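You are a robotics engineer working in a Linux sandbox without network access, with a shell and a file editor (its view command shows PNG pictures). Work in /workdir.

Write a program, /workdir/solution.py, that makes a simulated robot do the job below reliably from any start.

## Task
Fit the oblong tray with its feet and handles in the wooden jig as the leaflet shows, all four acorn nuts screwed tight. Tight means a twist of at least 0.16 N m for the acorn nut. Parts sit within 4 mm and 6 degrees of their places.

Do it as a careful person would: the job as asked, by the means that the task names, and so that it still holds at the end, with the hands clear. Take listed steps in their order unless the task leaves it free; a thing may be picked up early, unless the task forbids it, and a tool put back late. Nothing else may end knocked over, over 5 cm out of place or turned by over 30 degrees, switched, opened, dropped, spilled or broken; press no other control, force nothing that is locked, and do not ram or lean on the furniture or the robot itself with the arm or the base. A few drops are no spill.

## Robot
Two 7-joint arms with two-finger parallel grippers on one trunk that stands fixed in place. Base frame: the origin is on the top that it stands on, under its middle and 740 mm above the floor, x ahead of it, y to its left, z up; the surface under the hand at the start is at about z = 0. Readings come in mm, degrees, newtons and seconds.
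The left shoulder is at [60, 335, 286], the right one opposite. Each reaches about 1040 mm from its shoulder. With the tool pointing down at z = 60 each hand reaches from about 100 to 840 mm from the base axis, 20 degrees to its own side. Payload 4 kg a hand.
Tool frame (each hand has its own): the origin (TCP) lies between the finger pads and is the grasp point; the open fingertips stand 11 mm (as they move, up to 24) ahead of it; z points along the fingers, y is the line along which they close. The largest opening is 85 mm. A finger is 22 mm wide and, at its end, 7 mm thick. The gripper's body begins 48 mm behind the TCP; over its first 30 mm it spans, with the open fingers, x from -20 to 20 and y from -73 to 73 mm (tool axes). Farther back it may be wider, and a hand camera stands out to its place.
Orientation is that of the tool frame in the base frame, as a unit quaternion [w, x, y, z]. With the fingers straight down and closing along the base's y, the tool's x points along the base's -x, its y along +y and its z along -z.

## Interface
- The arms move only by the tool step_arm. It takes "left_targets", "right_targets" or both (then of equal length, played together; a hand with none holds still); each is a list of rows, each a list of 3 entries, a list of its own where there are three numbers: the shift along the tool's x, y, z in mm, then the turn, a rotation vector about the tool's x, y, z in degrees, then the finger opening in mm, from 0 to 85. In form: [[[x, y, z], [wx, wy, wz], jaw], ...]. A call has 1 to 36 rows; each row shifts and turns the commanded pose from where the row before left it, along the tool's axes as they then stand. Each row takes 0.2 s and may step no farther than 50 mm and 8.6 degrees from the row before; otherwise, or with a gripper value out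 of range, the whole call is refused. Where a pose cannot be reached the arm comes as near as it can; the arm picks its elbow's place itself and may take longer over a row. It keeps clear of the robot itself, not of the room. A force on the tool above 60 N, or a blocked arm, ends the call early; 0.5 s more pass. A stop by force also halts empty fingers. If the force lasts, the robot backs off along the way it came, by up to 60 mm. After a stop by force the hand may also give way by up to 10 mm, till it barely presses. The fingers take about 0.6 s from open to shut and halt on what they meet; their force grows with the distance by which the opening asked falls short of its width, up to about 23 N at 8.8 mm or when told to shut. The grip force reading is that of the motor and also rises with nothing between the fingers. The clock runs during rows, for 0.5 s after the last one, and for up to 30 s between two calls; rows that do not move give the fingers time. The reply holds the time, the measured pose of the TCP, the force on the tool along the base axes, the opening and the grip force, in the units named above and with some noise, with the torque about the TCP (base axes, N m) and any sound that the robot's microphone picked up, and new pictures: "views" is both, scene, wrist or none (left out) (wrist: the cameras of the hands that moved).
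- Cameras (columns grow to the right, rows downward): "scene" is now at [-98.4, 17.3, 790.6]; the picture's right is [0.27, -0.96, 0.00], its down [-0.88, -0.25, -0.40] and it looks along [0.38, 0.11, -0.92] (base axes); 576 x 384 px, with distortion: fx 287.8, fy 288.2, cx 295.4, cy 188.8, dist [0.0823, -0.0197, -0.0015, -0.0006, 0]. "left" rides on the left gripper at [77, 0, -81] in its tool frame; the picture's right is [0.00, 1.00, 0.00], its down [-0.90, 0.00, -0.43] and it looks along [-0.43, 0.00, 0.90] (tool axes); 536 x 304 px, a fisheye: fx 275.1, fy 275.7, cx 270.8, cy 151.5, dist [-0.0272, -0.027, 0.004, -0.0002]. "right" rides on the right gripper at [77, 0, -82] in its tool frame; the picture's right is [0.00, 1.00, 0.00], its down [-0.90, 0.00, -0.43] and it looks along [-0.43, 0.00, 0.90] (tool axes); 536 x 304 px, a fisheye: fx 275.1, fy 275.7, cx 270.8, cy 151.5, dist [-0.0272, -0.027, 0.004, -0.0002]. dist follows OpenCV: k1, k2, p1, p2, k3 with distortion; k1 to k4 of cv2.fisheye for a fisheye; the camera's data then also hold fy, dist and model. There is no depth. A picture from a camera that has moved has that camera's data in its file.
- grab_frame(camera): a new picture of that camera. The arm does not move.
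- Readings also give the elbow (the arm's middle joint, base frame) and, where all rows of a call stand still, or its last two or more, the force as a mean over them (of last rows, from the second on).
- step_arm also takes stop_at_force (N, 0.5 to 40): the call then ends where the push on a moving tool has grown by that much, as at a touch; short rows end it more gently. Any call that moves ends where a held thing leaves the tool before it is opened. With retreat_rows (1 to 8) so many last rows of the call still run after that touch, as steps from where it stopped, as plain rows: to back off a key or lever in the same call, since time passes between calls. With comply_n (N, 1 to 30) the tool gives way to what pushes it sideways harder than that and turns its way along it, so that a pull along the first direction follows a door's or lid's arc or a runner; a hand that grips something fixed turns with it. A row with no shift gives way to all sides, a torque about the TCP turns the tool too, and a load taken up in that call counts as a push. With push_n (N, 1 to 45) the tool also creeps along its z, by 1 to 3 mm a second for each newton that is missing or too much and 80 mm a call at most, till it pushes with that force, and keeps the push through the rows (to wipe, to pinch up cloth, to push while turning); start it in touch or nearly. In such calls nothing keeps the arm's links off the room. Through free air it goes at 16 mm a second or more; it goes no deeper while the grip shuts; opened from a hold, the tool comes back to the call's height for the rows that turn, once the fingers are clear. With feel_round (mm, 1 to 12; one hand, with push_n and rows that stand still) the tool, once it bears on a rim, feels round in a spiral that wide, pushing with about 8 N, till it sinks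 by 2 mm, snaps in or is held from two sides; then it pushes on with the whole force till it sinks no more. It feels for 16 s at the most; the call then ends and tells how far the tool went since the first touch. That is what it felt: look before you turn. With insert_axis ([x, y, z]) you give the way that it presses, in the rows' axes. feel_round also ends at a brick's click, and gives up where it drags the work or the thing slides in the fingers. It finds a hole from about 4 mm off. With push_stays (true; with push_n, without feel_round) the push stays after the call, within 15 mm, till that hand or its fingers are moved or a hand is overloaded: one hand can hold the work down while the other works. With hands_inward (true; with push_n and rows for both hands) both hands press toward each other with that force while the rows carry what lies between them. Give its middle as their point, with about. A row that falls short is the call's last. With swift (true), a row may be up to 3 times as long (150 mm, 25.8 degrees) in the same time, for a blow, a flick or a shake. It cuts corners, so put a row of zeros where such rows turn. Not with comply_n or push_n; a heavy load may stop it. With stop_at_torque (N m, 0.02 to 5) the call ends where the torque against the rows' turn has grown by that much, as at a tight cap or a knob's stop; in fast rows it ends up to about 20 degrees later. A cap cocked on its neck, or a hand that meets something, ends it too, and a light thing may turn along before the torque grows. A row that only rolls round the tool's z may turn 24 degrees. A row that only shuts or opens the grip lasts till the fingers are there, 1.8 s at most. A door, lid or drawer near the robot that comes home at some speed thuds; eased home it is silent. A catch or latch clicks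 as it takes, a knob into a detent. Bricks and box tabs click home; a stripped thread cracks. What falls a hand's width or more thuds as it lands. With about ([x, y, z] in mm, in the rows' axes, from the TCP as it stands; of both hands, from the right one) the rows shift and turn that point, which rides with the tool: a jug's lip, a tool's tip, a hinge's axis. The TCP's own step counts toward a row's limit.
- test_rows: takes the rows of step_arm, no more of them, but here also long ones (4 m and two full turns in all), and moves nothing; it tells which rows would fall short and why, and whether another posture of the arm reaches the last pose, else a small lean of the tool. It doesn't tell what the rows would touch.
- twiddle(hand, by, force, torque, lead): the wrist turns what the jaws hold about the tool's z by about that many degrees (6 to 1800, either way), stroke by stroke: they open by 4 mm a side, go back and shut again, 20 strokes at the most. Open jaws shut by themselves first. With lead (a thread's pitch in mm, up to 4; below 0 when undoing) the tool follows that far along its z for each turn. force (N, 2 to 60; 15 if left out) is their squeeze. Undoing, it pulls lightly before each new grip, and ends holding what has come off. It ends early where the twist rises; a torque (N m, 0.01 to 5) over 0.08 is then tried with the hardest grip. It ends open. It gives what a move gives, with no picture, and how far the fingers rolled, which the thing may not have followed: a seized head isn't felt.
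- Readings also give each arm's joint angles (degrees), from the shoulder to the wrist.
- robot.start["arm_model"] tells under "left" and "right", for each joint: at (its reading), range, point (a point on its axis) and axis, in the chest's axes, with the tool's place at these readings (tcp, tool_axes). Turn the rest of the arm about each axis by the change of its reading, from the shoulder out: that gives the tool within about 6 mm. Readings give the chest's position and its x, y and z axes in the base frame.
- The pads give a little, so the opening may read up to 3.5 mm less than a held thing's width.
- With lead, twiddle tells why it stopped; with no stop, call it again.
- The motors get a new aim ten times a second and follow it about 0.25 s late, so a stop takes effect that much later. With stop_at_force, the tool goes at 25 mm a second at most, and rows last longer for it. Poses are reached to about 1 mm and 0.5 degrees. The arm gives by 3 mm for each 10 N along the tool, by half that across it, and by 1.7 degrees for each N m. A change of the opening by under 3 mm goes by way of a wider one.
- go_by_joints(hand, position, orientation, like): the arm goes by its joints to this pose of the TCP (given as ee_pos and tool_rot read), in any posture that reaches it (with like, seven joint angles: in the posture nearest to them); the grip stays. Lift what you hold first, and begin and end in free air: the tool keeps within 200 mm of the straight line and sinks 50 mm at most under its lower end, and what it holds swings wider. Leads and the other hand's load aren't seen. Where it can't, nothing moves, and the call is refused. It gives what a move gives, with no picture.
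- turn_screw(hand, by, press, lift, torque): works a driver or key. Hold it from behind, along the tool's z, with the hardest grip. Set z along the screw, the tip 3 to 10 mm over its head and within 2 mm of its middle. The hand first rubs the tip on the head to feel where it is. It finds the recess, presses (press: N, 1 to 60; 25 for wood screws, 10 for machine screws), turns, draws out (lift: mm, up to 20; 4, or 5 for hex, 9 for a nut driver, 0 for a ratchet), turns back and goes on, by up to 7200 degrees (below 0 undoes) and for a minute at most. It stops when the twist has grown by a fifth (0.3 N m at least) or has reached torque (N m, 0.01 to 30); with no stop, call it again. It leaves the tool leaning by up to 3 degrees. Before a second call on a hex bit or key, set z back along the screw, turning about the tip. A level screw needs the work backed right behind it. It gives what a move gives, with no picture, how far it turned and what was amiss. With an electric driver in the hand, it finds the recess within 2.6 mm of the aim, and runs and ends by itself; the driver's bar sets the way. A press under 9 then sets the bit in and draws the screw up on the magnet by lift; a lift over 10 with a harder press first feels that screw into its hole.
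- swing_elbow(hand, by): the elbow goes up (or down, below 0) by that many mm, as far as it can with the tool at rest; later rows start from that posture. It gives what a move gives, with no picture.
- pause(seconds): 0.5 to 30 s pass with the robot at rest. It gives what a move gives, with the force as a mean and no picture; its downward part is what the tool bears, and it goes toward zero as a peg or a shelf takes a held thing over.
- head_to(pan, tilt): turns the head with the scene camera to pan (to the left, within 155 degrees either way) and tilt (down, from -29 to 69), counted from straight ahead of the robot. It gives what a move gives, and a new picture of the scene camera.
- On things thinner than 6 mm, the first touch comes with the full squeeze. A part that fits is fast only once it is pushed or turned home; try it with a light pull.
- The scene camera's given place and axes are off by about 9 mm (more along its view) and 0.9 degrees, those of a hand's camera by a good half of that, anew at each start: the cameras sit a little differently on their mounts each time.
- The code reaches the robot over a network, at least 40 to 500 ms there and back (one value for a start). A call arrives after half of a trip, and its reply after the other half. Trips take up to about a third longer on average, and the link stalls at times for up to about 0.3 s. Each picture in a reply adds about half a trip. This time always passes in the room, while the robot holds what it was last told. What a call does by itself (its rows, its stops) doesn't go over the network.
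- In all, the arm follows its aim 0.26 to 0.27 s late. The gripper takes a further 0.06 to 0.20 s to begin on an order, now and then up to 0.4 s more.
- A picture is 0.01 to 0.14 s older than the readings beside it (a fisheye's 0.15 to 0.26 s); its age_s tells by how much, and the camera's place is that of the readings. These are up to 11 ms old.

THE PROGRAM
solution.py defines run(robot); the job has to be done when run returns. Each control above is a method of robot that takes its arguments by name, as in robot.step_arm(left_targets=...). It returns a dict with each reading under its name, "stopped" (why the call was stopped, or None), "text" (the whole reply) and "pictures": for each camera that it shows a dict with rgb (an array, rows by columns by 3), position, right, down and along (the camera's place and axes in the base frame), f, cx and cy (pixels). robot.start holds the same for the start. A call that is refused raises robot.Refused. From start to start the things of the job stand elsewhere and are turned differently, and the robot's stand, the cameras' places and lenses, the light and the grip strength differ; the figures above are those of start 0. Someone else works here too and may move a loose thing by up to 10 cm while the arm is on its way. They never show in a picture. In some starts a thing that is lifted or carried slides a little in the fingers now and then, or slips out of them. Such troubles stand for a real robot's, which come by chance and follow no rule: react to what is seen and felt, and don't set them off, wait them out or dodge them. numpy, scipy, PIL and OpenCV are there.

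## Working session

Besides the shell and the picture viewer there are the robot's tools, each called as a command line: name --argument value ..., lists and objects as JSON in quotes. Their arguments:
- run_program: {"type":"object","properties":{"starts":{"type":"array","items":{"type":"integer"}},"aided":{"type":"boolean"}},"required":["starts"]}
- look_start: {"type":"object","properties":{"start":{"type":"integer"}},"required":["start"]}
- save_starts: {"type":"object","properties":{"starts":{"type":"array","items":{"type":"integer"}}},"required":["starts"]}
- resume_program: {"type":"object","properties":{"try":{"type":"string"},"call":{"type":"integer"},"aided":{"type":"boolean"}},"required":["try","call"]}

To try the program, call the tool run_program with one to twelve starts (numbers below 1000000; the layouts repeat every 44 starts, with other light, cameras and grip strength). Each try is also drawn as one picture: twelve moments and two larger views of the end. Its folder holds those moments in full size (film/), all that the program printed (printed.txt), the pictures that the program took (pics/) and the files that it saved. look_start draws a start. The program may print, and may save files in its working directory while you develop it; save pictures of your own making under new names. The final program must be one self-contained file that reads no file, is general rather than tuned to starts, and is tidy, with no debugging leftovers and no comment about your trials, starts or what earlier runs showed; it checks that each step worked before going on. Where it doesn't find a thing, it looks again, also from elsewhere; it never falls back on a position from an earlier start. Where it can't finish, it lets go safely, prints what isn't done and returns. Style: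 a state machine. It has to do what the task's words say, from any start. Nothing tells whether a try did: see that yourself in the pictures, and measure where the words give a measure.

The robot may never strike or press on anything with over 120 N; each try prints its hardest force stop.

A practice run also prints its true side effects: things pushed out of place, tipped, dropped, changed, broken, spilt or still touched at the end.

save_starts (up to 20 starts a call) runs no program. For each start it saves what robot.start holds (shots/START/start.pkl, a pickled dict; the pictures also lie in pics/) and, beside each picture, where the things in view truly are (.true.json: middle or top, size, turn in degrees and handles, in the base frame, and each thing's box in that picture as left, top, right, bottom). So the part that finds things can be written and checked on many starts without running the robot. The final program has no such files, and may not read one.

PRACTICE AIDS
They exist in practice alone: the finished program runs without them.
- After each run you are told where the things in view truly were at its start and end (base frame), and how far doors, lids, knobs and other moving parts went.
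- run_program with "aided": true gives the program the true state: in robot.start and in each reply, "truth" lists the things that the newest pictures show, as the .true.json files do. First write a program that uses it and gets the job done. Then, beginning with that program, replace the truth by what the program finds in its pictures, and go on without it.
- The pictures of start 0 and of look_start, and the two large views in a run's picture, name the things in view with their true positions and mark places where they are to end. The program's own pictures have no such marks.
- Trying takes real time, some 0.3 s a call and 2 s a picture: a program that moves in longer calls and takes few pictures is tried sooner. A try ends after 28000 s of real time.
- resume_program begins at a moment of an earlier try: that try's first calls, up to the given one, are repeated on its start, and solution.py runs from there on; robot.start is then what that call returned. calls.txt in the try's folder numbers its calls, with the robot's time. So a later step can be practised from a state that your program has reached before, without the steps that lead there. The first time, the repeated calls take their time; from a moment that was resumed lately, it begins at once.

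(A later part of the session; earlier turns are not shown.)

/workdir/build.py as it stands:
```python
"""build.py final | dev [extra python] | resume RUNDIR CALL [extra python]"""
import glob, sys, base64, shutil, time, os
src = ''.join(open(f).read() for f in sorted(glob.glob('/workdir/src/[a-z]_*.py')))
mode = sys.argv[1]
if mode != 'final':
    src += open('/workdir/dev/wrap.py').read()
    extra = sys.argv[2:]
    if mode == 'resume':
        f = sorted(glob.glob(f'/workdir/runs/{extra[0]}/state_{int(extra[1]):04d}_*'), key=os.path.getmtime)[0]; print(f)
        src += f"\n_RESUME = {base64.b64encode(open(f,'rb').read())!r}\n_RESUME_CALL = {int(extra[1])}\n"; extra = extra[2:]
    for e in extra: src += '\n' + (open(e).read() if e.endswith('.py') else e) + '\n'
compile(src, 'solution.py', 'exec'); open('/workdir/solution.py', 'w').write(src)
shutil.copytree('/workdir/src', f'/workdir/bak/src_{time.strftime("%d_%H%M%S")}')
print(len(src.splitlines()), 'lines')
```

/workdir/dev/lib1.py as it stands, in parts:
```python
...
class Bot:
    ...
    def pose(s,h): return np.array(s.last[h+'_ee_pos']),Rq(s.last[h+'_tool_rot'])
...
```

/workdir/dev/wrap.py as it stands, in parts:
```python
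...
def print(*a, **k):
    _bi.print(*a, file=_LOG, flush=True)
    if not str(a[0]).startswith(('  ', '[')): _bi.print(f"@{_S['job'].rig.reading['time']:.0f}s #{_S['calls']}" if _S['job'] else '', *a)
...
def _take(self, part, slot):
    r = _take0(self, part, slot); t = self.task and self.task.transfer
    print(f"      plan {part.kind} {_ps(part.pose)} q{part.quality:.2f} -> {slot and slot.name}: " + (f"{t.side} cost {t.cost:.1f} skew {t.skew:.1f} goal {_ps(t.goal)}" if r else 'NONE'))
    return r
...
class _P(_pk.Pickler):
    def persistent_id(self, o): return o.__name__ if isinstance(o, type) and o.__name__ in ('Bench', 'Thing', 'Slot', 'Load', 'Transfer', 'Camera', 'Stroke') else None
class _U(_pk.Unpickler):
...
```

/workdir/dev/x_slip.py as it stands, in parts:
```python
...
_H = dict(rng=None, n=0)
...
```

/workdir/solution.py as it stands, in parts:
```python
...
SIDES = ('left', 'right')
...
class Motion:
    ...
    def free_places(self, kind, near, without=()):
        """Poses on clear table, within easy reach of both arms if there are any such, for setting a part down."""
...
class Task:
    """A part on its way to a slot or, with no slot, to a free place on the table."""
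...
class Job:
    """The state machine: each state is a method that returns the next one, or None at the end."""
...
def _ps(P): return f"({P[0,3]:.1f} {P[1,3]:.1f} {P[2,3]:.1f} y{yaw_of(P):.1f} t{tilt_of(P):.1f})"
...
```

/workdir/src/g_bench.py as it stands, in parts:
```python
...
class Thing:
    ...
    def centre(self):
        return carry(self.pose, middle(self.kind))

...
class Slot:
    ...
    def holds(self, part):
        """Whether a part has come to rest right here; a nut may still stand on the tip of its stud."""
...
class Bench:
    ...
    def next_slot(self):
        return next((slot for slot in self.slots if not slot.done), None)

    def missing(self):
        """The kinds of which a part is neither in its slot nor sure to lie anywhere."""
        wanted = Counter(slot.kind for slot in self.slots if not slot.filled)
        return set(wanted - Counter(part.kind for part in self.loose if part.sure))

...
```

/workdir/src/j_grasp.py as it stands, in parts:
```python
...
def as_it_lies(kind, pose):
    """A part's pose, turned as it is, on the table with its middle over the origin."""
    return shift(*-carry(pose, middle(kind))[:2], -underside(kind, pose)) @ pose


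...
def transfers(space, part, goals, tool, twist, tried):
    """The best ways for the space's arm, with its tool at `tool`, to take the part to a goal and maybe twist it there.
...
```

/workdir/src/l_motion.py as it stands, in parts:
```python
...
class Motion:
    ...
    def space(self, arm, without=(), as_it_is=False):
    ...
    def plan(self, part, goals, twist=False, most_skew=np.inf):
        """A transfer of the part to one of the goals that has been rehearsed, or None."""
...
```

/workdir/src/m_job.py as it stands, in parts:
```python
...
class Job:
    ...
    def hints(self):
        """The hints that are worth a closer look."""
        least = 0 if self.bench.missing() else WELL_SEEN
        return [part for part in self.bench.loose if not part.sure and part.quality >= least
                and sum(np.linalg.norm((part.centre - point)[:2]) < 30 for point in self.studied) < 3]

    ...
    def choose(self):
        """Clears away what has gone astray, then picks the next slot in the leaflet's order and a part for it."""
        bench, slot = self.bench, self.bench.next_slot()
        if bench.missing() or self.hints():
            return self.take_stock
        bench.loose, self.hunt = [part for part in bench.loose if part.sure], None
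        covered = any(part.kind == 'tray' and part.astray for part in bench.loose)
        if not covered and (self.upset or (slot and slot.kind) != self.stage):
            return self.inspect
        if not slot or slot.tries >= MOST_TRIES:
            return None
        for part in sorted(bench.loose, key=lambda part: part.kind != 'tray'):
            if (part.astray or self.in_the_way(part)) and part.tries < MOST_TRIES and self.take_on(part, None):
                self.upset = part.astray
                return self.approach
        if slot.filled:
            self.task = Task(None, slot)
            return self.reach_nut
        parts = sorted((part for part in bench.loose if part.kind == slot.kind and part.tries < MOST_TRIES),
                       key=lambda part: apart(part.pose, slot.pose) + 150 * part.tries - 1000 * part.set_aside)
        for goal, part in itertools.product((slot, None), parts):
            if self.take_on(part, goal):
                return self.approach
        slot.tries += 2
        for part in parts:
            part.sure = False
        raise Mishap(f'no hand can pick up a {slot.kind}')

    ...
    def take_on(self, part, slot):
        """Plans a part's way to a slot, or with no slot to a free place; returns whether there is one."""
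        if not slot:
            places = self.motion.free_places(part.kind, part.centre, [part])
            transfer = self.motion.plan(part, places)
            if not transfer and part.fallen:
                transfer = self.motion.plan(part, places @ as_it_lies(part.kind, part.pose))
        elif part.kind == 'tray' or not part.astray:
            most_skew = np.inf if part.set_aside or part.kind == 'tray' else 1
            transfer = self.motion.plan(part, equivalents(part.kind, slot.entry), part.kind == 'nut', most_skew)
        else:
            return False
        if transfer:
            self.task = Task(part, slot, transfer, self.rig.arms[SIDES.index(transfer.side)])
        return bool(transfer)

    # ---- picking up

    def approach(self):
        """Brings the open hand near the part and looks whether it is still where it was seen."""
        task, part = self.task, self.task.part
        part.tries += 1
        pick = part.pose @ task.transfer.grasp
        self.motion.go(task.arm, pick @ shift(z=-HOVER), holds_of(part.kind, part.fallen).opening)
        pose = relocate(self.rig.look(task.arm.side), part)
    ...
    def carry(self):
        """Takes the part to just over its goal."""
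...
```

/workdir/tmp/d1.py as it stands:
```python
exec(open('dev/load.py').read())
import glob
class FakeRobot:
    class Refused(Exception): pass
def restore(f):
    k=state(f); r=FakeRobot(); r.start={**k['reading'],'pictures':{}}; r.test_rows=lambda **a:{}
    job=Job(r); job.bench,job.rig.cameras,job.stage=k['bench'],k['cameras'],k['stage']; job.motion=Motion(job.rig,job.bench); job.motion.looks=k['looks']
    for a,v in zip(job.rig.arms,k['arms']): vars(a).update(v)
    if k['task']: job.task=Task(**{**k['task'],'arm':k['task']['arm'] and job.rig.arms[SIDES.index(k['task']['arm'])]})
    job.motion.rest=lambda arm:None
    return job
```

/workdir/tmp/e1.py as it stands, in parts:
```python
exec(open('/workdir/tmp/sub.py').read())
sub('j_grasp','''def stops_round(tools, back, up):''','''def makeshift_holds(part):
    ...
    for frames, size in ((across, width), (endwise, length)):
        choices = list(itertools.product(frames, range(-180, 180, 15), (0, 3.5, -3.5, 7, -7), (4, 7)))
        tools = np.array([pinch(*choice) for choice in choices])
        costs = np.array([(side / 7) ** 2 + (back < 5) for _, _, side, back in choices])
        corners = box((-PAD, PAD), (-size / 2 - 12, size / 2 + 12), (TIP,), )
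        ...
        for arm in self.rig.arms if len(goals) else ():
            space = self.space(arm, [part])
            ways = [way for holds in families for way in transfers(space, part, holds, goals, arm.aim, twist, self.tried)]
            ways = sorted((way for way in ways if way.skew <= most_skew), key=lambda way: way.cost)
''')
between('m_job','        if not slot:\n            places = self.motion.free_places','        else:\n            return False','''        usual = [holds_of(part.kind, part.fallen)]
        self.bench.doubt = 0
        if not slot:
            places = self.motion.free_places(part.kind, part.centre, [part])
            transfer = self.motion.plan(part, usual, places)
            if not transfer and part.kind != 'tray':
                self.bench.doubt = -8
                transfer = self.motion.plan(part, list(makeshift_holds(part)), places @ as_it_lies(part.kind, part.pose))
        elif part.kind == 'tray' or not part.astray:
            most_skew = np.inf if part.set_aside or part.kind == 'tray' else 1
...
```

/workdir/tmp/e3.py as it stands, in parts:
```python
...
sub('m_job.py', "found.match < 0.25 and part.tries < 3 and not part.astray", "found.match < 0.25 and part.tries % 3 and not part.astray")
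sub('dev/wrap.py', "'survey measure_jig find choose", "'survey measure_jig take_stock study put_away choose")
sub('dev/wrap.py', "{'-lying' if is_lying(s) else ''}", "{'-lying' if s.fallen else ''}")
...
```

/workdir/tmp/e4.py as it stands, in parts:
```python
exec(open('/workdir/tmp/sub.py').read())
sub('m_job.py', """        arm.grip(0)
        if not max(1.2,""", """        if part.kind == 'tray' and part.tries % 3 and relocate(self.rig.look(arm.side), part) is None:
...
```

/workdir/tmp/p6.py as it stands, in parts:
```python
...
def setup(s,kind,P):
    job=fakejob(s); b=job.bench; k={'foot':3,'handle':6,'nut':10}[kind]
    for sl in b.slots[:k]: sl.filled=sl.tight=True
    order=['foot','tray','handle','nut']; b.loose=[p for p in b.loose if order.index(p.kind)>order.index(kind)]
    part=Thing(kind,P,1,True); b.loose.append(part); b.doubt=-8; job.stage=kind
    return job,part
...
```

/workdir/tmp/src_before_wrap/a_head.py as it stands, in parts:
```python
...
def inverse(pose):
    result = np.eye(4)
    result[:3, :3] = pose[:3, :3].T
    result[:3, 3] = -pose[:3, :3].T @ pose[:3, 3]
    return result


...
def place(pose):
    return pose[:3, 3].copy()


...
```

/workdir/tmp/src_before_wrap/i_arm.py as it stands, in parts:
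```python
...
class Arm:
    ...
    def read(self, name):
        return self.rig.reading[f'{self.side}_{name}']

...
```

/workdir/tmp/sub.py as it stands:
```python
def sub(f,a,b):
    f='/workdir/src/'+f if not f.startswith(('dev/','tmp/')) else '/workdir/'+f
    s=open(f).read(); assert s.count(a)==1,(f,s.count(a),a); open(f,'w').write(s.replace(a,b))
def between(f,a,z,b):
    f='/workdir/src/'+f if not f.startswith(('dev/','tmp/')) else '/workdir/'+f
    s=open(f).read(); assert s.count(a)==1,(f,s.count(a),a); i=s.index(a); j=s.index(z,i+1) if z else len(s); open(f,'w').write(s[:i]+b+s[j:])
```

```bash
cd /workdir && sed -i -E "s/(sub|between)\('([a-z]_[a-z]+)'/\1('\2.py'/" tmp/e1.py && python3 tmp/e1.py && cat > tmp/e2.py <<'E'
exec(open('/workdir/tmp/sub.py').read())
sub('m_job.py','''        self.bench.doubt = 0
        if not slot:''','''        if not slot:''')
sub('m_job.py','''            transfer = self.motion.plan(part, usual, places)
            if not transfer and part.kind != 'tray':
                self.bench.doubt = -8
                transfer = self.motion.plan(part, list(makeshift_holds(part)), places @ as_it_lies(part.kind, part.pose))
''','''            transfer = self.motion.plan(part, usual, places)
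            if not transfer and part.kind != 'tray':
                transfer = self.plan_rescue(part, places)
''')
sub('m_job.py','''        return bool(transfer)
''','''        return bool(transfer)

    def plan_rescue(self, part, places):
        """Plans to move a cornered part into the open just as it lies; for that the hand may go nearer the leaflet."""
        self.bench.doubt = -8
        transfer = self.motion.plan(part, list(makeshift_holds(part)), places @ as_it_lies(part.kind, part.pose))
        if not transfer:
            self.bench.doubt = 0
        return transfer
''')
sub('m_job.py','''        bench, slot = self.bench, self.bench.next_slot()
        if bench.missing() or self.hints():''','''        bench, slot = self.bench, self.bench.next_slot()
        bench.doubt = 0
        if bench.missing() or self.hints():''')
sub('l_motion.py','''            space = self.space(arm, [part])
            ways = [way for holds in families for way in transfers(space, part, holds, goals, arm.aim, twist, self.tried)]
            ways = sorted((way for way in ways if way.skew <= most_skew), key=lambda way: way.cost)
''','''            space = self.space(arm, [part])
            ways = [transfers(space, part, holds, goals, arm.aim, twist, self.tried) for holds in families]
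            ways = sorted((way for way in itertools.chain(*ways) if way.skew <= most_skew), key=lambda way: way.cost)
''')
sub('dev/wrap.py',"'Camera', 'Stroke')","'Camera', 'Stroke', 'Holds')")
sub('dev/wrap.py','''{t.side} cost {t.cost:.1f}''','''{t.side}{' RESCUE w%.0f'%t.holds.width if self.bench.doubt else ''} cost {t.cost:.1f}''')
E
python3 tmp/e2.py; sed -n 70,125p dev/wrap.py; cat > tmp/p7.py <<'E'
src=open('tmp/p6.py').read().split("ENDWISE=")[0]; exec(src)
n=0
for s,kind,P in cases:
    job,part=setup(s,kind,P); job.bench.doubt=0; t0=time.time()
    ok=job.take_on(part,None); n+=ok; o=''
    if ok:
        t=job.task.transfer; pk=part.pose@t.grasp; o=f"{t.side} w{t.holds.width} cost {t.cost:.1f} z {pk[:3,2].round(2)} y {pk[:3,1].round(2)} goal {place(t.goal).round()} doubt {job.bench.doubt}"
    print(s,kind,'fallen' if part.fallen else 'stand','jig',carry(inverse(job.bench.jig),part.centre).round(0),'base',part.centre.round(0),o or '<<<<',f'{time.time()-t0:.1f}s',flush=True)
print(n,len(cases))
E
timeout 550 python3 tmp/p7.py
```

```text
        print(f"      lowered: off goal {twist_between(j.task.transfer.goal, self.tool @ self.load.pose)} F{self.read('force')} w{self.width} {'touch' if r else 'free'}")
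    return r
Arm.glide = _glide
_play0 = Arm.play
def _play(self, poses, jaws=None, **o):
    r = _play0(self, poses, jaws, **o)
    if _S['state'] == 'run_down' and self.jaw == 0: print(f"      stroke T{self.read('wrist_torque')} F{self.read('force')} w{self.width} g{self.read('gripper_force')}")
    return r
Arm.play = _play
_take0 = Job.take_on
def _take(self, part, slot):
    r = _take0(self, part, slot); t = self.task and self.task.transfer
    print(f"      plan {part.kind} {_ps(part.pose)} q{part.quality:.2f} -> {slot and slot.name}: " + (f"{t.side}{' RESCUE w%.0f'%t.holds.width if self.bench.doubt else ''} cost {t.cost:.1f} skew {t.skew:.1f} goal {_ps(t.goal)}" if r else 'NONE'))
    return r
Job.take_on = _take
def _state(name):
    f = getattr(Job, name)
    def g(self):
        _S['state'] = name
        print(f"[{self.rig.reading['time']:.0f}s #{_S['calls']} cpu{_tm.process_time():.0f}] {name}", flush=True)
        if self.bench and self.bench.slots:
            keep = dict(bench=self.bench, cameras=self.rig.cameras, stage=self.stage, state=name, looks=self.motion.looks, more=dict(upset=self.upset, studied=self.studied), tried=self.motion.tried, task=self.task and {**vars(self.task), 'arm': self.task.arm and self.task.arm.side},
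                        arms=[{k: v for k, v in vars(a).items() if k != 'rig'} for a in self.rig.arms], reading={k: x for k, x in self.rig.reading.items() if k not in ('pictures', 'arm_model', 'text', 'truth')})
            open(f"state_{_S['calls']:04d}_{name}.pkl", 'wb').write(_zl.compress(_dumps(keep), 1))
        if _STOP(self, name): return None
        if name in ('seat', 'set_down') and self.task.arm.load and self.rig.robot.start.get('truth') is not None and self.task.arm.load.kind != 'tray':
            a = self.task.arm; self.rig.look(a.side); print('      HELD', a.load.kind, _true(a.load.kind, a.tool @ a.load.pose), 'w', a.width, a.load.width)
        r = f(self)
        if name == 'take_stock' and r == self.choose:
            for p in self.bench.loose: print(f"      stock {p.kind} {_ps(p.pose)} q{p.quality:.2f} {'sure' if p.sure else ''}")
        if name == 'measure_jig':
            for p in self.bench.loose: print(f"      loose {p.kind} {_ps(p.pose)} q{p.quality:.2f} {'sure' if p.sure else ''}")
            print('      leaflet', _ps(self.bench.leaflet), 'wall', _ps(self.bench.wall))
        return r
    setattr(Job, name, g)
class _P(_pk.Pickler):
    def persistent_id(self, o): return o.__name__ if isinstance(o, type) and o.__name__ in ('Bench', 'Thing', 'Slot', 'Load', 'Transfer', 'Camera', 'Stroke', 'Holds') else None
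class _U(_pk.Unpickler):
    def persistent_load(self, n): return globals()[n]
def _dumps(o):
    import io; f = io.BytesIO(); _P(f).dump(o); return f.getvalue()
for _n in 'survey measure_jig take_stock study put_away choose approach grasp carry line_up_tray seat release set_down inspect reach_nut run_down tighten gauge recover'.split(): _state(_n)
def _STOP(job, name): return False
_RESUME = None
def run(robot):
    if _RESUME:
        import io; k = _U(io.BytesIO(_zl.decompress(_b64.b64decode(_RESUME)))).load(); _S['calls'] = _RESUME_CALL
        robot.start = {**k['reading'], **robot.start, 'pictures': {}}
    job = _S['job'] = Job(robot)
    if _RESUME:
        job.bench, job.rig.cameras, job.stage = k['bench'], k['cameras'], k['stage']; job.motion = Motion(job.rig, job.bench); job.motion.looks, job.motion.tried = k['looks'], k['tried']; vars(job).update(k['more'])
        for a, v in zip(job.rig.arms, k['arms']): vars(a).update(v)
        if k['task']: job.task = Task(**{**k['task'], 'arm': k['task']['arm'] and job.rig.arms[SIDES.index(k['task']['arm'])]})
        job.survey = getattr(job, k['state'])
    try: job.run()
    except Exception: print('CRASH', _tb.format_exc())
23 nut fallen jig [ 95. 121.  12.] base [646.  90.  12.] left w29 cost 0.6 z [ 0.23 -0.67 -0.71] y [0.95 0.32 0.  ] goal [381. 146.  12.] doubt -8 1.7s
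7 foot fallen jig [ 169. -141.   11.] base [ 770. -122.   11.] right w22.5 cost 0.2 z [ 0.24  0.11 -0.97] y [ 0.41 -0.91  0.  ] goal [378. 131.  11.] doubt -8 0.7s
2 nut fallen jig [-41.  69.  58.] base [302.  13.  58.] left w29 cost 1.7 z [ 0.43  0.26 -0.87] y [ 0.52 -0.86  0.  ] goal [ 407. -212.   12.] doubt -8 3.8s
25 handle fallen jig [151. 109.   8.] base [746. 130.   8.] left w47 cost 1.9 z [ 0.06  0.16 -0.98] y [ 0.93 -0.37  0.  ] goal [ 327. -126.   10.] doubt -8 0.4s
3 foot fallen jig [78. 45. 29.] base [288. 130.  29.] right w47 cost 1.8 z [ 0. -0. -1.] y [-0.43 -0.9   0.  ] goal [ 518. -221.   11.] doubt -8 1.0s
14 handle fallen jig [ 175. -187.    8.] base [514. 173.   8.] <<<< 0.1s
1 nut fallen jig [ 192. -127.   12.] base [ 797. -107.   12.] right w23.5 cost 0.3 z [ 0.16  0.2  -0.97] y [ 0.79 -0.62  0.  ] goal [411. 175.  12.] doubt -8 1.4s
17 handle fallen jig [-149. -136.    8.] base [ 410. -199.    8.] left w47 cost 1.3 z [-0.15 -0.08 -0.98] y [ 0.45 -0.89 -0.  ] goal [486. 323.  10.] doubt -8 0.8s
25 foot fallen jig [-178. -126.   11.] base [412. -97.  11.] left w47 cost 0.1 z [ 0.2   0.16 -0.97] y [ 0.63 -0.77  0.  ] goal [ 287. -154.   11.] doubt -8 1.9s
27 handle stand jig [  7. 122.  24.] base [210. 158.  24.] right w47 cost 0.1 z [ 0.49 -0.08 -0.87] y [-0.15 -0.99  0.  ] goal [ 464. -136.    2.] doubt -8 1.6s
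20 handle stand jig [153. -76.  24.] base [403.  55.  24.] right w47 cost 0.2 z [ 0.34 -0.37 -0.87] y [-0.73 -0.68  0.  ] goal [368. 248.   2.] doubt -8 1.8s
25 handle fallen jig [170. 126.   8.] base [765. 147.   8.] left w47 cost 1.3 z [ 0.13  0.11 -0.98] y [ 0.64 -0.77  0.  ] goal [ 317. -119.   10.] doubt -8 0.5s
17 handle fallen jig [ 49. 134.   8.] base [144.   6.   8.] right w47 cost 4.3 z [ 0.09 -0.02 -1.  ] y [-0.18 -0.98 -0.  ] goal [328. 244.  10.] doubt -8 0.4s
3 handle fallen jig [184. 152.   8.] base [181. 237.   8.] right w47 cost 1.3 z [-0.1   0.14 -0.98] y [-0.8 -0.6 -0. ] goal [319. 325.  10.] doubt -8 0.3s
16 foot fallen jig [ 237. -128.   11.] base [507. 338.  11.] <<<< 0.4s
26 handle fallen jig [60.  5. 54.] base [377. 109.  54.] right w47 cost 3.9 z [ 0.12  0.13 -0.98] y [ 0.73 -0.68  0.  ] goal [305. 320.  10.] doubt -8 0.3s
13 nut fallen jig [ -71. -116.   12.] base [530. -93.  12.] right w23.5 cost 3.6 z [-0.1   0.24 -0.97] y [0.92 0.4  0.  ] goal [349. -13.  12.] doubt -8 0.7s
5 handle fallen jig [-198. -196.    8.] base [745. 163.   8.] left w47 cost 1.2 z [ 0.16  0.06 -0.98] y [ 0.35 -0.94  0.  ] goal [646. 162.  10.] doubt -8 0.6s
6 nut fallen jig [ -40. -124.   12.] base [499. 160.  12.] left w29 cost 0.2 z [-0.25  0.06 -0.97] y [-0.24 -0.97  0.  ] goal [429. -86.  12.] doubt -8 1.7s
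22 nut fallen jig [165. -93.  12.] base [375. 219.  12.] left w23.5 cost 0.2 z [-0.26  0.01 -0.97] y [-0.02 -1.   -0.  ] goal [382. 312.  12.] doubt -8 4.0s
6 foot fallen jig [170.  57.  14.] base [321. 372.  14.] <<<< 0.4s
1 handle fallen jig [221. 130.   8.] base [821. 151.   8.] <<<< 0.1s
1 handle fallen jig [254. -70.   8.] base [858. -48.   8.] <<<< 0.1s
12 handle fallen jig [-97. 143.   8.] base [186. -95.   8.] left w47 cost 1.8 z [ 0.09  0.15 -0.98] y [ 0.85 -0.52  0.  ] goal [ 280. -302.   10.] doubt -8 0.3s
21 foot fallen jig [ 74. -46.  29.] base [466.  15.  29.] right w47 cost 0.1 z [ 0. -0. -1.] y [ 0.22 -0.97  0.  ] goal [363. 175.  11.] doubt -8 2.0s
22 handle fallen jig [  83. -141.    8.] base [423. 138.   8.] right w47 cost 2.8 z [-0.35  0.24 -0.91] y [0.56 0.83 0.  ] goal [324. 331.  10.] doubt -8 0.3s
4 nut fallen jig [ 115. -114.   12.] base [437.  85.  12.] right w29 cost 0.4 z [ 0.15 -0.21 -0.97] y [0.82 0.57 0.  ] goal [292.  80.  12.] doubt -8 2.4s
27 foot fallen jig [-199. -111.   11.] base [445. -45.  11.] left w47 cost 0.5 z [ 0. -0. -1.] y [-0.17 -0.98  0.  ] goal [436. -81.  11.] doubt -8 2.5s
27 handle fallen jig [ 138. -205.    8.] base [536. 293.   8.] <<<< 0.1s
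16 nut fallen jig [142.  93.  12.] base [285. 246.  12.] right w29 cost 1.2 z [ 0.25 -0.05 -0.97] y [0.18 0.98 0.  ] goal [ 450. -197.   12.] doubt -8 0.9s
22 handle fallen jig [236. 159.   8.] base [123. 288.   8.] <<<< 0.1s
6 handle stand jig [-124. -205.   24.] base [578.  75.  24.] right w47 cost 0.2 z [ 0.25  0.05 -0.97] y [ 0.21 -0.98  0.  ] goal [528. -40.   2.] doubt -8 2.2s
12 nut fallen jig [ 76. -71.  58.] base [400.  78.  58.] <<<< 0.5s
0 nut fallen jig [168.  24.  12.] base [357. 218.  12.] left w23.5 cost 0.6 z [-0.14 -0.69 -0.71] y [ 0.98 -0.2  -0.  ] goal [371. 326.  12.] doubt -8 1.8s
7 handle fallen jig [  91. -142.    8.] base [ 691. -124.    8.] <<<< 0.2s
8 handle fallen jig [-256.  203.    8.] base [ 848. -182.    8.] <<<< 0.1s
27 handle stand jig [-198. -200.   24.] base [535. -43.  24.] left w47 cost 0.1 z [ 0.68  0.19 -0.71] y [ 0.26 -0.97  0.  ] goal [ 496. -200.    2.] doubt -8 2.0s
22 nut fallen jig [-70.  10.  58.] base [274. -16.  58.] right w23.5 cost 0.8 z [ 0.21 -0.15 -0.97] y [-0.6 -0.8  0. ] goal [ 430. -154.   12.] doubt -8 2.1s
1 nut fallen jig [212.  72.  12.] base [812.  93.  12.] left w23.5 cost 0.4 z [ 0.26  0.01 -0.97] y [ 0.05 -1.    0.  ] goal [ 354. -137.   12.] doubt -8 0.9s
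11 foot fallen jig [-121. -101.   11.] base [ 430. -126.   11.] left w47 cost 1.3 z [ 0. -0. -1.] y [-0.96 -0.28  0.  ] goal [ 313. -207.   11.] doubt -8 2.0s
4 nut fallen jig [-180.  -28.   12.] base [732.   1.  12.] right w29 cost 2.9 z [ 0.26 -0.02 -0.97] y [-0.07 -1.    0.  ] goal [433. 198.  12.] doubt -8 0.7s
14 handle fallen jig [ 19. 209.   8.] base [115.  26.   8.] right w47 cost 2.3 z [-0.14 -0.4  -0.91] y [ 0.94 -0.33 -0.  ] goal [ 440. -273.   10.] doubt -8 0.4s
16 nut fallen jig [-88. 103.  12.] base [272.  15.  12.] left w29 cost 1.2 z [ 0.25  0.08 -0.97] y [-0.3   0.95  0.  ] goal [ 396. -154.   12.] doubt -8 2.2s
6 nut fallen jig [171. -54.  12.] base [432. 372.  12.] left w23.5 cost 0.5 z [ 0.04 -0.26 -0.97] y [-0.99 -0.15  0.  ] goal [505. -28.  12.] doubt -8 1.5s
23 handle fallen jig [232. -82.   8.] base [ 781. -114.    8.] right w47 cost 1.4 z [ 0.13  0.11 -0.98] y [ 0.63 -0.77  0.  ] goal [398. 224.  10.] doubt -8 0.8s
27 handle fallen jig [250.  61.   8.] base [269. 401.   8.] left w47 cost 1.9 z [-0.17 -0.01 -0.98] y [ 0.09 -1.    0.  ] goal [ 402. -128.   10.] doubt -8 0.4s
1 handle fallen jig [253. -87.   8.] base [857. -65.   8.] right w47 cost 2.5 z [ 0.48  0.43 -0.77] y [ 0.67 -0.74  0.  ] goal [480. 198.  10.] doubt -8 0.4s
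18 handle fallen jig [  88. -142.    8.] base [472. 237.   8.] right w47 cost 4.2 z [-0.32  0.28 -0.91] y [0.66 0.75 0.  ] goal [384. 390.  10.] doubt -8 0.4s
20 handle fallen jig [-180.   -2.    8.] base [734. -26.   8.] <<<< 0.1s
27 handle fallen jig [-12. 136.   8.] base [196. 139.   8.] <<<< 0.1s
7 handle fallen jig [181. 176.   8.] base [778. 195.   8.] left w47 cost 2.9 z [ 0.01 -0.42 -0.91] y [1.   0.03 0.  ] goal [296.  25.  10.] doubt -8 0.4s
29 foot stand jig [210. -20.  24.] base [802.  -3.  24.] left w22.5 cost 0.8 z [ 0.66  0.26 -0.71] y [ 0.37 -0.93  0.  ] goal [ 368. -264.    0.] doubt -8 2.4s
8 handle fallen jig [  37. -151.    8.] base [558. 174.   8.] left w47 cost 2.5 z [-0.51 -0.4  -0.77] y [ 0.62 -0.79  0.  ] goal [483. 263.  10.] doubt -8 0.3s
26 nut fallen jig [ -78. -111.   12.] base [492. -30.  12.] right w23.5 cost 2.0 z [-0.41  0.58 -0.71] y [-0.81 -0.58 -0.  ] goal [ 504. -212.   12.] doubt -8 0.7s
14 foot fallen jig [-81.  34.  29.] base [288. -78.  29.] left w22.5 cost 1.7 z [-0.  0. -1.] y [ 0.03 -1.   -0.  ] goal [ 384. -247.   11.] doubt -8 1.8s
26 nut fallen jig [-166.   98.   12.] base [ 283. -118.   12.] left w29 cost 0.2 z [ 0.12  0.23 -0.97] y [ 0.89 -0.46  0.  ] goal [ 291. -193.   12.] doubt -8 2.8s
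2 handle fallen jig [-183.  -45.    8.] base [ 411. -133.    8.] right w47 cost 2.2 z [-0.28  0.32 -0.91] y [-0.75 -0.66 -0.  ] goal [ 480. -282.   10.] doubt -8 0.4s
29 nut fallen jig [221. -19.  12.] base [813.  -2.  12.] right w23.5 cost 1.6 z [ 0.46  0.19 -0.87] y [ 0.39 -0.92  0.  ] goal [323.  93.  12.] doubt -8 0.6s
4 foot fallen jig [-109.   22.   29.] base [661. -50.  29.] right w47 cost 0.3 z [-0. -0. -1.] y [-0.98 -0.18  0.  ] goal [487. 220.  11.] doubt -8 2.6s
14 handle fallen jig [-212.  182.    8.] base [ 137. -206.    8.] left w47 cost 1.5 z [-0.07 -0.16 -0.98] y [ 0.92 -0.4   0.  ] goal [ 346. -306.   10.] doubt -8 0.4s
25 foot fallen jig [ -32. -101.   11.] base [558. -75.  11.] right w47 cost 0.3 z [-0.  0. -1.] y [ 1.   -0.01  0.  ] goal [417. 232.  11.] doubt -8 1.7s
5 foot fallen jig [-148.  -26.   11.] base [690.  -5.  11.] right w47 cost 1.6 z [ 0.26 -0.02 -0.97] y [-0.06 -1.    0.  ] goal [463. 161.  11.] doubt -8 1.0s
11 handle stand jig [ -1. 147.  24.] base [552. 121.  24.] right w47 cost 0.3 z [ 0.01  0.26 -0.97] y [ 1.   -0.04  0.  ] goal [496. 248.   2.] doubt -8 2.6s
29 handle stand jig [223. -90.  24.] base [815. -72.  24.] right w47 cost 0.1 z [ 0.49 -0.11 -0.87] y [-0.22 -0.98  0.  ] goal [464. 248.   2.] doubt -8 1.3s
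26 handle stand jig [ -20. -149.   24.] base [531.  28.  24.] left w47 cost 0.1 z [ 0.  0. -1.] y [-0.04 -1.    0.  ] goal [ 400. -232.    2.] doubt -8 2.5s
14 foot stand jig [-115. -197.   24.] base [ 518. -117.   24.] left w22.5 cost 2.0 z [ 0.7   0.12 -0.71] y [ 0.16 -0.99  0.  ] goal [ 464. -232.    0.] doubt -8 4.5s
8 handle fallen jig [-251.  118.    8.] base [844. -98.   8.] right w47 cost 2.2 z [ 0.4   0.14 -0.91] y [ 0.33 -0.94  0.  ] goal [376. 257.  10.] doubt -8 0.4s
0 handle fallen jig [-111. -147.    8.] base [529. -61.   8.] right w47 cost 2.3 z [-0.06  0.64 -0.77] y [1.   0.09 0.  ] goal [ 626. -224.   10.] doubt -8 0.3s
56 68
```

```bash
cd /workdir && cat > tmp/e3.py <<'E'
exec(open('/workdir/tmp/sub.py').read())
sub('j_grasp.py','(0, 3.5, -3.5, 7, -7), (4, 7)))','(0, 3.5, -3.5, 7, -7), (2.5, 4, 7)))')
sub('j_grasp.py','(side / 7) ** 2 + (back < 5) for','(side / 7) ** 2 + (4 / back) ** 2 for')
E
python3 tmp/e3.py; timeout 550 python3 tmp/p7.py | grep -E "<<<|w50|^[0-9]+ [0-9]+$"; cat dev/x_slip.py; python3 tmp/d5.py 2>&1 | head -3; cat > tmp/d7.py <<'E'
exec(open('tmp/d1.py').read())
job=restore('runs/032_start29/state_0288_choose.pkl')
part=[p for p in job.bench.loose if p.kind=='foot'][0]
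print(job.choose(), job.task, job.bench.doubt)
E
python3 tmp/d7.py | head -5 | cut -c1-200
```

```text
14 handle fallen jig [ 175. -187.    8.] base [514. 173.   8.] <<<< 0.2s
6 foot fallen jig [170.  57.  14.] base [321. 372.  14.] <<<< 0.6s
1 handle fallen jig [221. 130.   8.] base [821. 151.   8.] left w50 cost 4.8 z [ 0.25  0.11 -0.96] y [ 0.1  -0.99 -0.09] goal [334. -80.  10.] doubt -8 0.3s
1 handle fallen jig [254. -70.   8.] base [858. -48.   8.] <<<< 0.1s
27 handle fallen jig [ 138. -205.    8.] base [536. 293.   8.] <<<< 0.2s
22 handle fallen jig [236. 159.   8.] base [123. 288.   8.] <<<< 0.2s
12 nut fallen jig [ 76. -71.  58.] base [400.  78.  58.] <<<< 0.8s
7 handle fallen jig [  91. -142.    8.] base [ 691. -124.    8.] right w50 cost 3.8 z [ 0.08 -0.04 -1.  ] y [ 0.91 -0.41  0.09] goal [358. 142.  10.] doubt -8 0.5s
8 handle fallen jig [-256.  203.    8.] base [ 848. -182.    8.] right w50 cost 4.8 z [ 0.26  0.07 -0.96] y [-0.05 -0.99 -0.09] goal [344. 281.  10.] doubt -8 0.3s
20 handle fallen jig [-180.   -2.    8.] base [734. -26.   8.] <<<< 0.2s
61 68
# practice harness: let go of carried parts at random moments, to test the recovery
_H = dict(rng=None, n=0)
_travel0 = Motion.travel
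def _travel(self, arm, end, jaw=None):
    if _H['rng'] is None: _H['rng'] = np.random.default_rng(int(abs(self.bench.jig[0, 3]) * 1000) % 9973)
    rng = _H['rng']
    if arm.load and _S['state'] == 'carry' and _H['n'] < 3 and rng.random() < {'tray': 0.3, 'foot': 0.15, 'handle': 0.25, 'nut': 0.2}[arm.load.kind]:
        way = next((w for w, _ in itertools.islice(self.space(arm, as_it_is=True).ways(arm.joints, arm.aim, end, arm.width, arm.load), 4) if arm.manages(w)), None)
        if way:
            _H['n'] += 1; n = len(way); k = int(rng.integers(max(1, n - 4), n + 1) if rng.random() < 0.6 else rng.integers(1, n + 1))
            arm.play(way[:k]); kind = arm.load.kind; at = arm.tool @ arm.load.pose
            arm.grip(arm.width + (25 if kind == 'tray' else 10)); self.rig.call('pause', seconds=1.5); arm.grip(0)
            print(f'HARNESS drop {kind} at {_ps(at)} row {k}/{n} width {arm.width}')
            if not arm.holding: raise Mishap(f'the {kind} has slipped out of the fingers')
    return _travel0(self, arm, end, jaw)
Motion.travel = _travel
leaflet [ 724.08 -225.46    0.  ] -177.4240501494314 jig [599.51  19.     0.  ] -179.96302638052606
[ 743.48 -108.99    0.  ] [ -24.62 -115.49   23.5 ] [ -24.62  -28.16 -137.54]
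left reach ok 46 of 408
<bound method Job.take_stock of <__main__.Job object at 0x7efd366856a0>> Traceback (most recent call last):
  File "/workdir/tmp/d7.py", line 4, in <module>
    print(job.choose(), job.task, job.bench.doubt)
    ~~~~~^^^^^^^^^^^^^^^^^^^^^^^^^^^^^^^^^^^^^^^^^
    result = user_function(self)
  File "<string>", line 12, in __repr__
    result = user_function(self)
  File "<string>", line 11, in __repr__
AttributeError: 'Transfer' object has no attribute 'holds'
```

```bash
cd /workdir && sed -i 's/^print(job.choose.*/print(job.take_on(part,job.bench.next_slot()), job.take_on(part,None), job.task.transfer.cost, job.task.transfer.holds.width, job.bench.doubt, (part.pose@job.task.transfer.grasp).round(2))/' tmp/d7.py && python3 tmp/d7.py; cat tmp/lg.sh; bash tmp/lg.sh runs/032_start28 905 1000 200; bash tmp/lg.sh runs/032_start48 530 610 200
```

```text
False True 0.6370491725839218 22.5 -8 [[  0.09  -0.99   0.09 741.91]
 [ -0.7   -0.13  -0.7  -96.93]
 [  0.71   0.    -0.71  34.16]
 [  0.     0.     0.     1.  ]]
#!/bin/bash
# lg.sh RUN FROM TO : log lines between sim times
awk -v a=$2 -v b=$3 '/^\[[0-9]+s/{t=substr($1,2)+0} t>=a && t<=b' /workdir/runs/$1/log.txt | sed -E "s/, 'hardest press[^}]*so far': '[0-9]+ N'//; s/, 'stops so far': [0-9]+//" | grep -v "^ *#[0-9]* [a-z_]* {'\(hardest press of base, trunk or arm so far': '[0-9]* N'\|stops so far': [0-9]*\)}$" | grep -v "swing {" | cut -c1-${4:-250}awk: fatal: cannot open file `/workdir/runs/runs/032_start28/log.txt' for reading: No such file or directory
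awk: fatal: cannot open file `/workdir/runs/runs/032_start48/log.txt' for reading: No such file or directory
```

```bash
cd /workdir && bash tmp/lg.sh 032_start28 905 1010 200; echo; bash tmp/lg.sh 032_start48 525 620 200
```

```text
[914s #487 cpu34] gauge
      gauge [-0.1  0.6 28.8] stopped in row 14 (left hand): 
[923s #491 cpu34] choose
      plan nut (361.5 -355.7 0.0 y1.2 t0.0) q0.69 -> nut 2: left cost 1.0 skew 0.6 goal (431.4 101.7 56.0 y-30.0 t0.0)
[923s #492 cpu36] approach
      relocate L80 nut was err[0.5 0.3 -0.5 y0.0 T0 z0] -> (360.3 -356.9 0.0 y1.2 t0.0) err[-0.7 -0.9 -0.5 y0.0 T0 z0]
[930s #496 cpu36] grasp
the fingers have missed the nut
[937s #500 cpu36] recover
[941s #502 cpu36] choose
[941s #502 cpu36] take_stock
[941s #502 cpu36] study
      examine L[81, 82] at [ 360. -357.   14.] -> NONE
      examine L[81, 82, 83] at [ 360. -357.   14.] -> NONE
      spot L81 nut q0.37 (421 -407 0) err[-0.7 -0.4 -0.5 y0.0 T0 z0] | nut q0.00 (382 -157 46) err[106.0 180.0 45.5 y0.0 T0 z0]
      spot L82 nut q1.11 (421 -408 0) err[-0.8 -1.2 -0.5 y0.0 T0 z0]
      spot L83 nut q0.99 (421 -407 0) err[-0.9 -0.2 -0.5 y0.0 T0 z0]
[976s #517 cpu37] take_stock
[976s #517 cpu37] study
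      fit at_rest L84 nut (421.2 -408.1 0.0 y-0.4 t0.0) m0.96 s1.00 d[-0.1  0.2  0.   0.   0.  -0.1] err[-0.8 -1.1 -0.5 y0.0 T0 z0]
      examine L[84, 85] at [ 421. -407.   14.] -> nut (421.2 -408.1 0.0 y-0.4 t0.0) q0.97 err[-0.8 -1.1 -0.5 y0.0 T0 z0]
      fit at_rest L84 nut (421.5 -408.0 0.0 y-1.1 t0.0) m0.91 s1.00 d[-0.1  0.2  0.   0.   0.  -0.1] err[-0.5 -1.0 -0.5 y0.0 T0 z0]
      examine L[84, 85, 86] at [ 421. -407.   14.] -> nut (421.5 -408.0 0.0 y-1.1 t0.0) q0.96 err[-0.5 -1.0 -0.5 y0.0 T0 z0]
      spot L84 nut q0.00 (339 -174 46) err[63.4 162.9 45.5 y0.0 T0 z0]
      spot L85 
      spot L86 
[1007s #532 cpu39] take_stock
      stock nut (277.4 -336.8 0.0 y4.2 t0.0) q0.66 sure
      stock nut (553.0 -362.3 0.0 y1.9 t0.0) q1.15 sure
      stock nut (382.0 -157.0 46.0 y0.0 t0.0) q0.00 
      stock nut (421.5 -408.0 0.0 y-1.1 t0.0) q1.00 sure
[1007s #532 cpu39] choose
[1007s #532 cpu39] inspect
[1007s #532 cpu39] choose
      plan nut (277.4 -336.8 0.0 y4.2 t0.0) q0.66 -> nut 2: left cost 0.6 skew 0.2 goal (431.4 101.7 56.0 y-0.0 t0.0)

[538s #362 cpu33] choose
      plan nut (304.3 119.5 0.0 y50.9 t0.0) q1.00 -> nut 1: right cost 0.5 skew 0.0 goal (447.4 -81.6 56.0 y90.0 t0.0)
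[538s #363 cpu35] approach
      relocate L65 nut was err[-0.7 0.5 -0.5 y0.0 T0 z0] -> (304.6 119.4 0.0 y50.9 t0.0) err[-0.4 0.4 -0.5 y0.0 T0 z0]
[545s #367 cpu35] grasp
the fingers have missed the nut
[551s #371 cpu35] recover
[554s #373 cpu35] choose
[554s #373 cpu35] take_stock
[554s #373 cpu35] study
      examine L[66, 67] at [305. 119.  14.] -> NONE
      examine L[66, 67, 68] at [305. 119.  14.] -> NONE
      spot L66 nut q0.00 (272 155 0) err[8.4 0.8 -0.5 y0.0 T0 z0]
      spot L67 nut q1.11 (264 154 0) err[-0.4 0.3 -0.5 y-0.0 T0 z0] | nut q0.00 (385 -45 46) err[-65.2 -178.9 45.5 y-0.0 T0 z0] | nut q0.00 (388 28 46) err[-62.2 -106.3 45.5 y-0.0 T0 z0]
      spot L68 nut q1.24 (264 154 0) err[-0.4 0.3 -0.5 y-0.0 T0 z0] | nut q0.00 (412 84 46) err[-37.9 -49.6 45.5 y-0.0 T0 z0]
[578s #387 cpu36] take_stock
[578s #387 cpu36] study
      fit at_rest L69 nut (263.7 155.1 0.0 y-0.3 t0.0) m1.00 s1.00 d[-0.2  0.1  0.   0.   0.   0.4] err[-0.3 1.1 -0.5 y0.0 T0 z0]
      examine L[69, 70] at [264. 154.  14.] -> nut (263.7 155.1 0.0 y-0.3 t0.0) q1.00 err[-0.3 1.1 -0.5 y0.0 T0 z0]
      fit at_rest L69 nut (263.8 155.0 0.0 y85.5 t0.0) m0.99 s1.00 d[-0.1  0.1  0.   0.   0.  -1.5] err[-0.2 1.0 -0.5 y0.0 T0 z0]
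      examine L[69, 70, 71] at [264. 154.  14.] -> nut (263.8 155.0 0.0 y85.5 t0.0) q0.98 err[-0.2 1.0 -0.5 y0.0 T0 z0]
      spot L69 nut q0.00 (411 70 46) err[-38.6 -63.9 45.5 y-0.0 T0 z0]
      spot L70 
      spot L71 nut-lying q0.11 (242 411 12) err[-100.6 203.1 -3.1 y-0.0 T0 z0] | nut q0.00 (430 71 46) err[-20.0 -63.3 45.5 y-0.0 T0 z0]
[593s #399 cpu38] take_stock
      stock nut (356.9 207.2 0.0 y-2.6 t0.0) q0.72 sure
      stock nut (449.3 134.5 0.0 y-3.3 t0.0) q0.86 sure
      stock nut (512.8 144.4 0.0 y-3.3 t0.0) q0.94 sure
      stock nut (263.8 155.0 0.0 y85.5 t0.0) q1.00 sure
      stock nut (241.9 411.3 11.6 y-0.6 t89.0) q0.11 
      stock nut (430.0 70.7 46.0 y0.0 t0.0) q0.00 
[593s #399 cpu38] choose
[593s #399 cpu38] inspect
      fit shows L72 handle (447.7 -29.5 46.0 y-179.8 t0.0) m0.80 s1.00 d[0.3 0.1 0.  0.  0.  0.1] err[-0.3 0.5 -0.7 y0.2 T0 z46]
      fit shows L72 handle (649.3 -28.6 46.0 y179.9 t0.0) m0.67 s0.44 d[-2.2  0.9  0.   0.   0.  -0.1] err[-1.7 0.4 -0.7 y-0.1 T0 z46]
      spot L72 
[600s #403 cpu38] choose
      plan nut (449.3 134.5 0.0 y-3.3 t0.0) q0.86 -> nut 1: right cost 0.5 skew 0.0 goal (447.4 -81.6 56.0 y-60.0 t0.0)
[600s #404 cpu40] approach
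      relocate L73 nut was err[-0.7 0.5 -0.5 y-0.0 T0 z0] -> (449.1 135.4 0.0 y-3.3 t0.0) err[-0.9 1.4 -0.5 y-0.0 T0 z0]
[605s #408 cpu40] grasp
      fit gripped L74 nut (449.4 135.8 0.0 y-3.2 t0.0) m0.96 s0.60 d[0.4 0.3 0.  0.  0.  0.1] err[-0.6 0.8 -0.5 y-0.0 T0 z0]
[615s #415 cpu40] carry
[618s #417 cpu40] seat
      HELD nut  err[0.9 0.7 -0.4 y-0.0 T0 z75] w 23.5 24.1
      lowered: off goal [ 0.6 -0.  -0.1 -0.2 -0.  -0.3] F[1.0, -0.1, -2.9] w23.5 touch
```

```bash
cd /workdir && cat > dev/x_rescue.py <<'E'
# practice harness: force the makeshift holds
_R = dict(n=0)
_take1 = Job.take_on
def _take2(self, part, slot):
    rng = _H['rng'] or np.random.default_rng(1)
    if part.kind != 'tray' and not part.set_aside and _R['n'] < 4 and (part.astray or rng.random() < 0.12):
        fams = list(makeshift_holds(part)); fam = fams[int(rng.random() < 0.65) if part.fallen else 0]
        places = self.motion.free_places(part.kind, part.centre, [part]); self.bench.doubt = -8
        t = self.motion.plan(part, [fam], places @ as_it_lies(part.kind, part.pose))
        if t:
            _R['n'] += 1; pk = part.pose @ t.grasp
            print(f"HARNESS rescue {part.kind} {_ps(part.pose)} w{t.holds.width} cost {t.cost:.1f} z {pk[:3, 2].round(2)} goal {_ps(t.goal)}")
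            self.task = Task(part, None, t, self.rig.arms[SIDES.index(t.side)]); return True
        self.bench.doubt = 0
    return _take1(self, part, slot)
Job.take_on = _take2
E
sed -e "s/{'tray': 0.3, 'foot': 0.15, 'handle': 0.25, 'nut': 0.2}/{'tray': 0.0, 'foot': 0.2, 'handle': 0.4, 'nut': 0.3}/" -e "s/_S\['state'\] == 'carry' and/_S['state'] == 'carry' and _S['job'].task.slot and/" dev/x_slip.py > dev/x_slip2.py; python3 build.py dev dev/x_slip2.py dev/x_rescue.py "PATIENCE = 2900"; python3 -c "import ast;ast.parse(open('solution.py').read())"
```

```text
2540 lines
```

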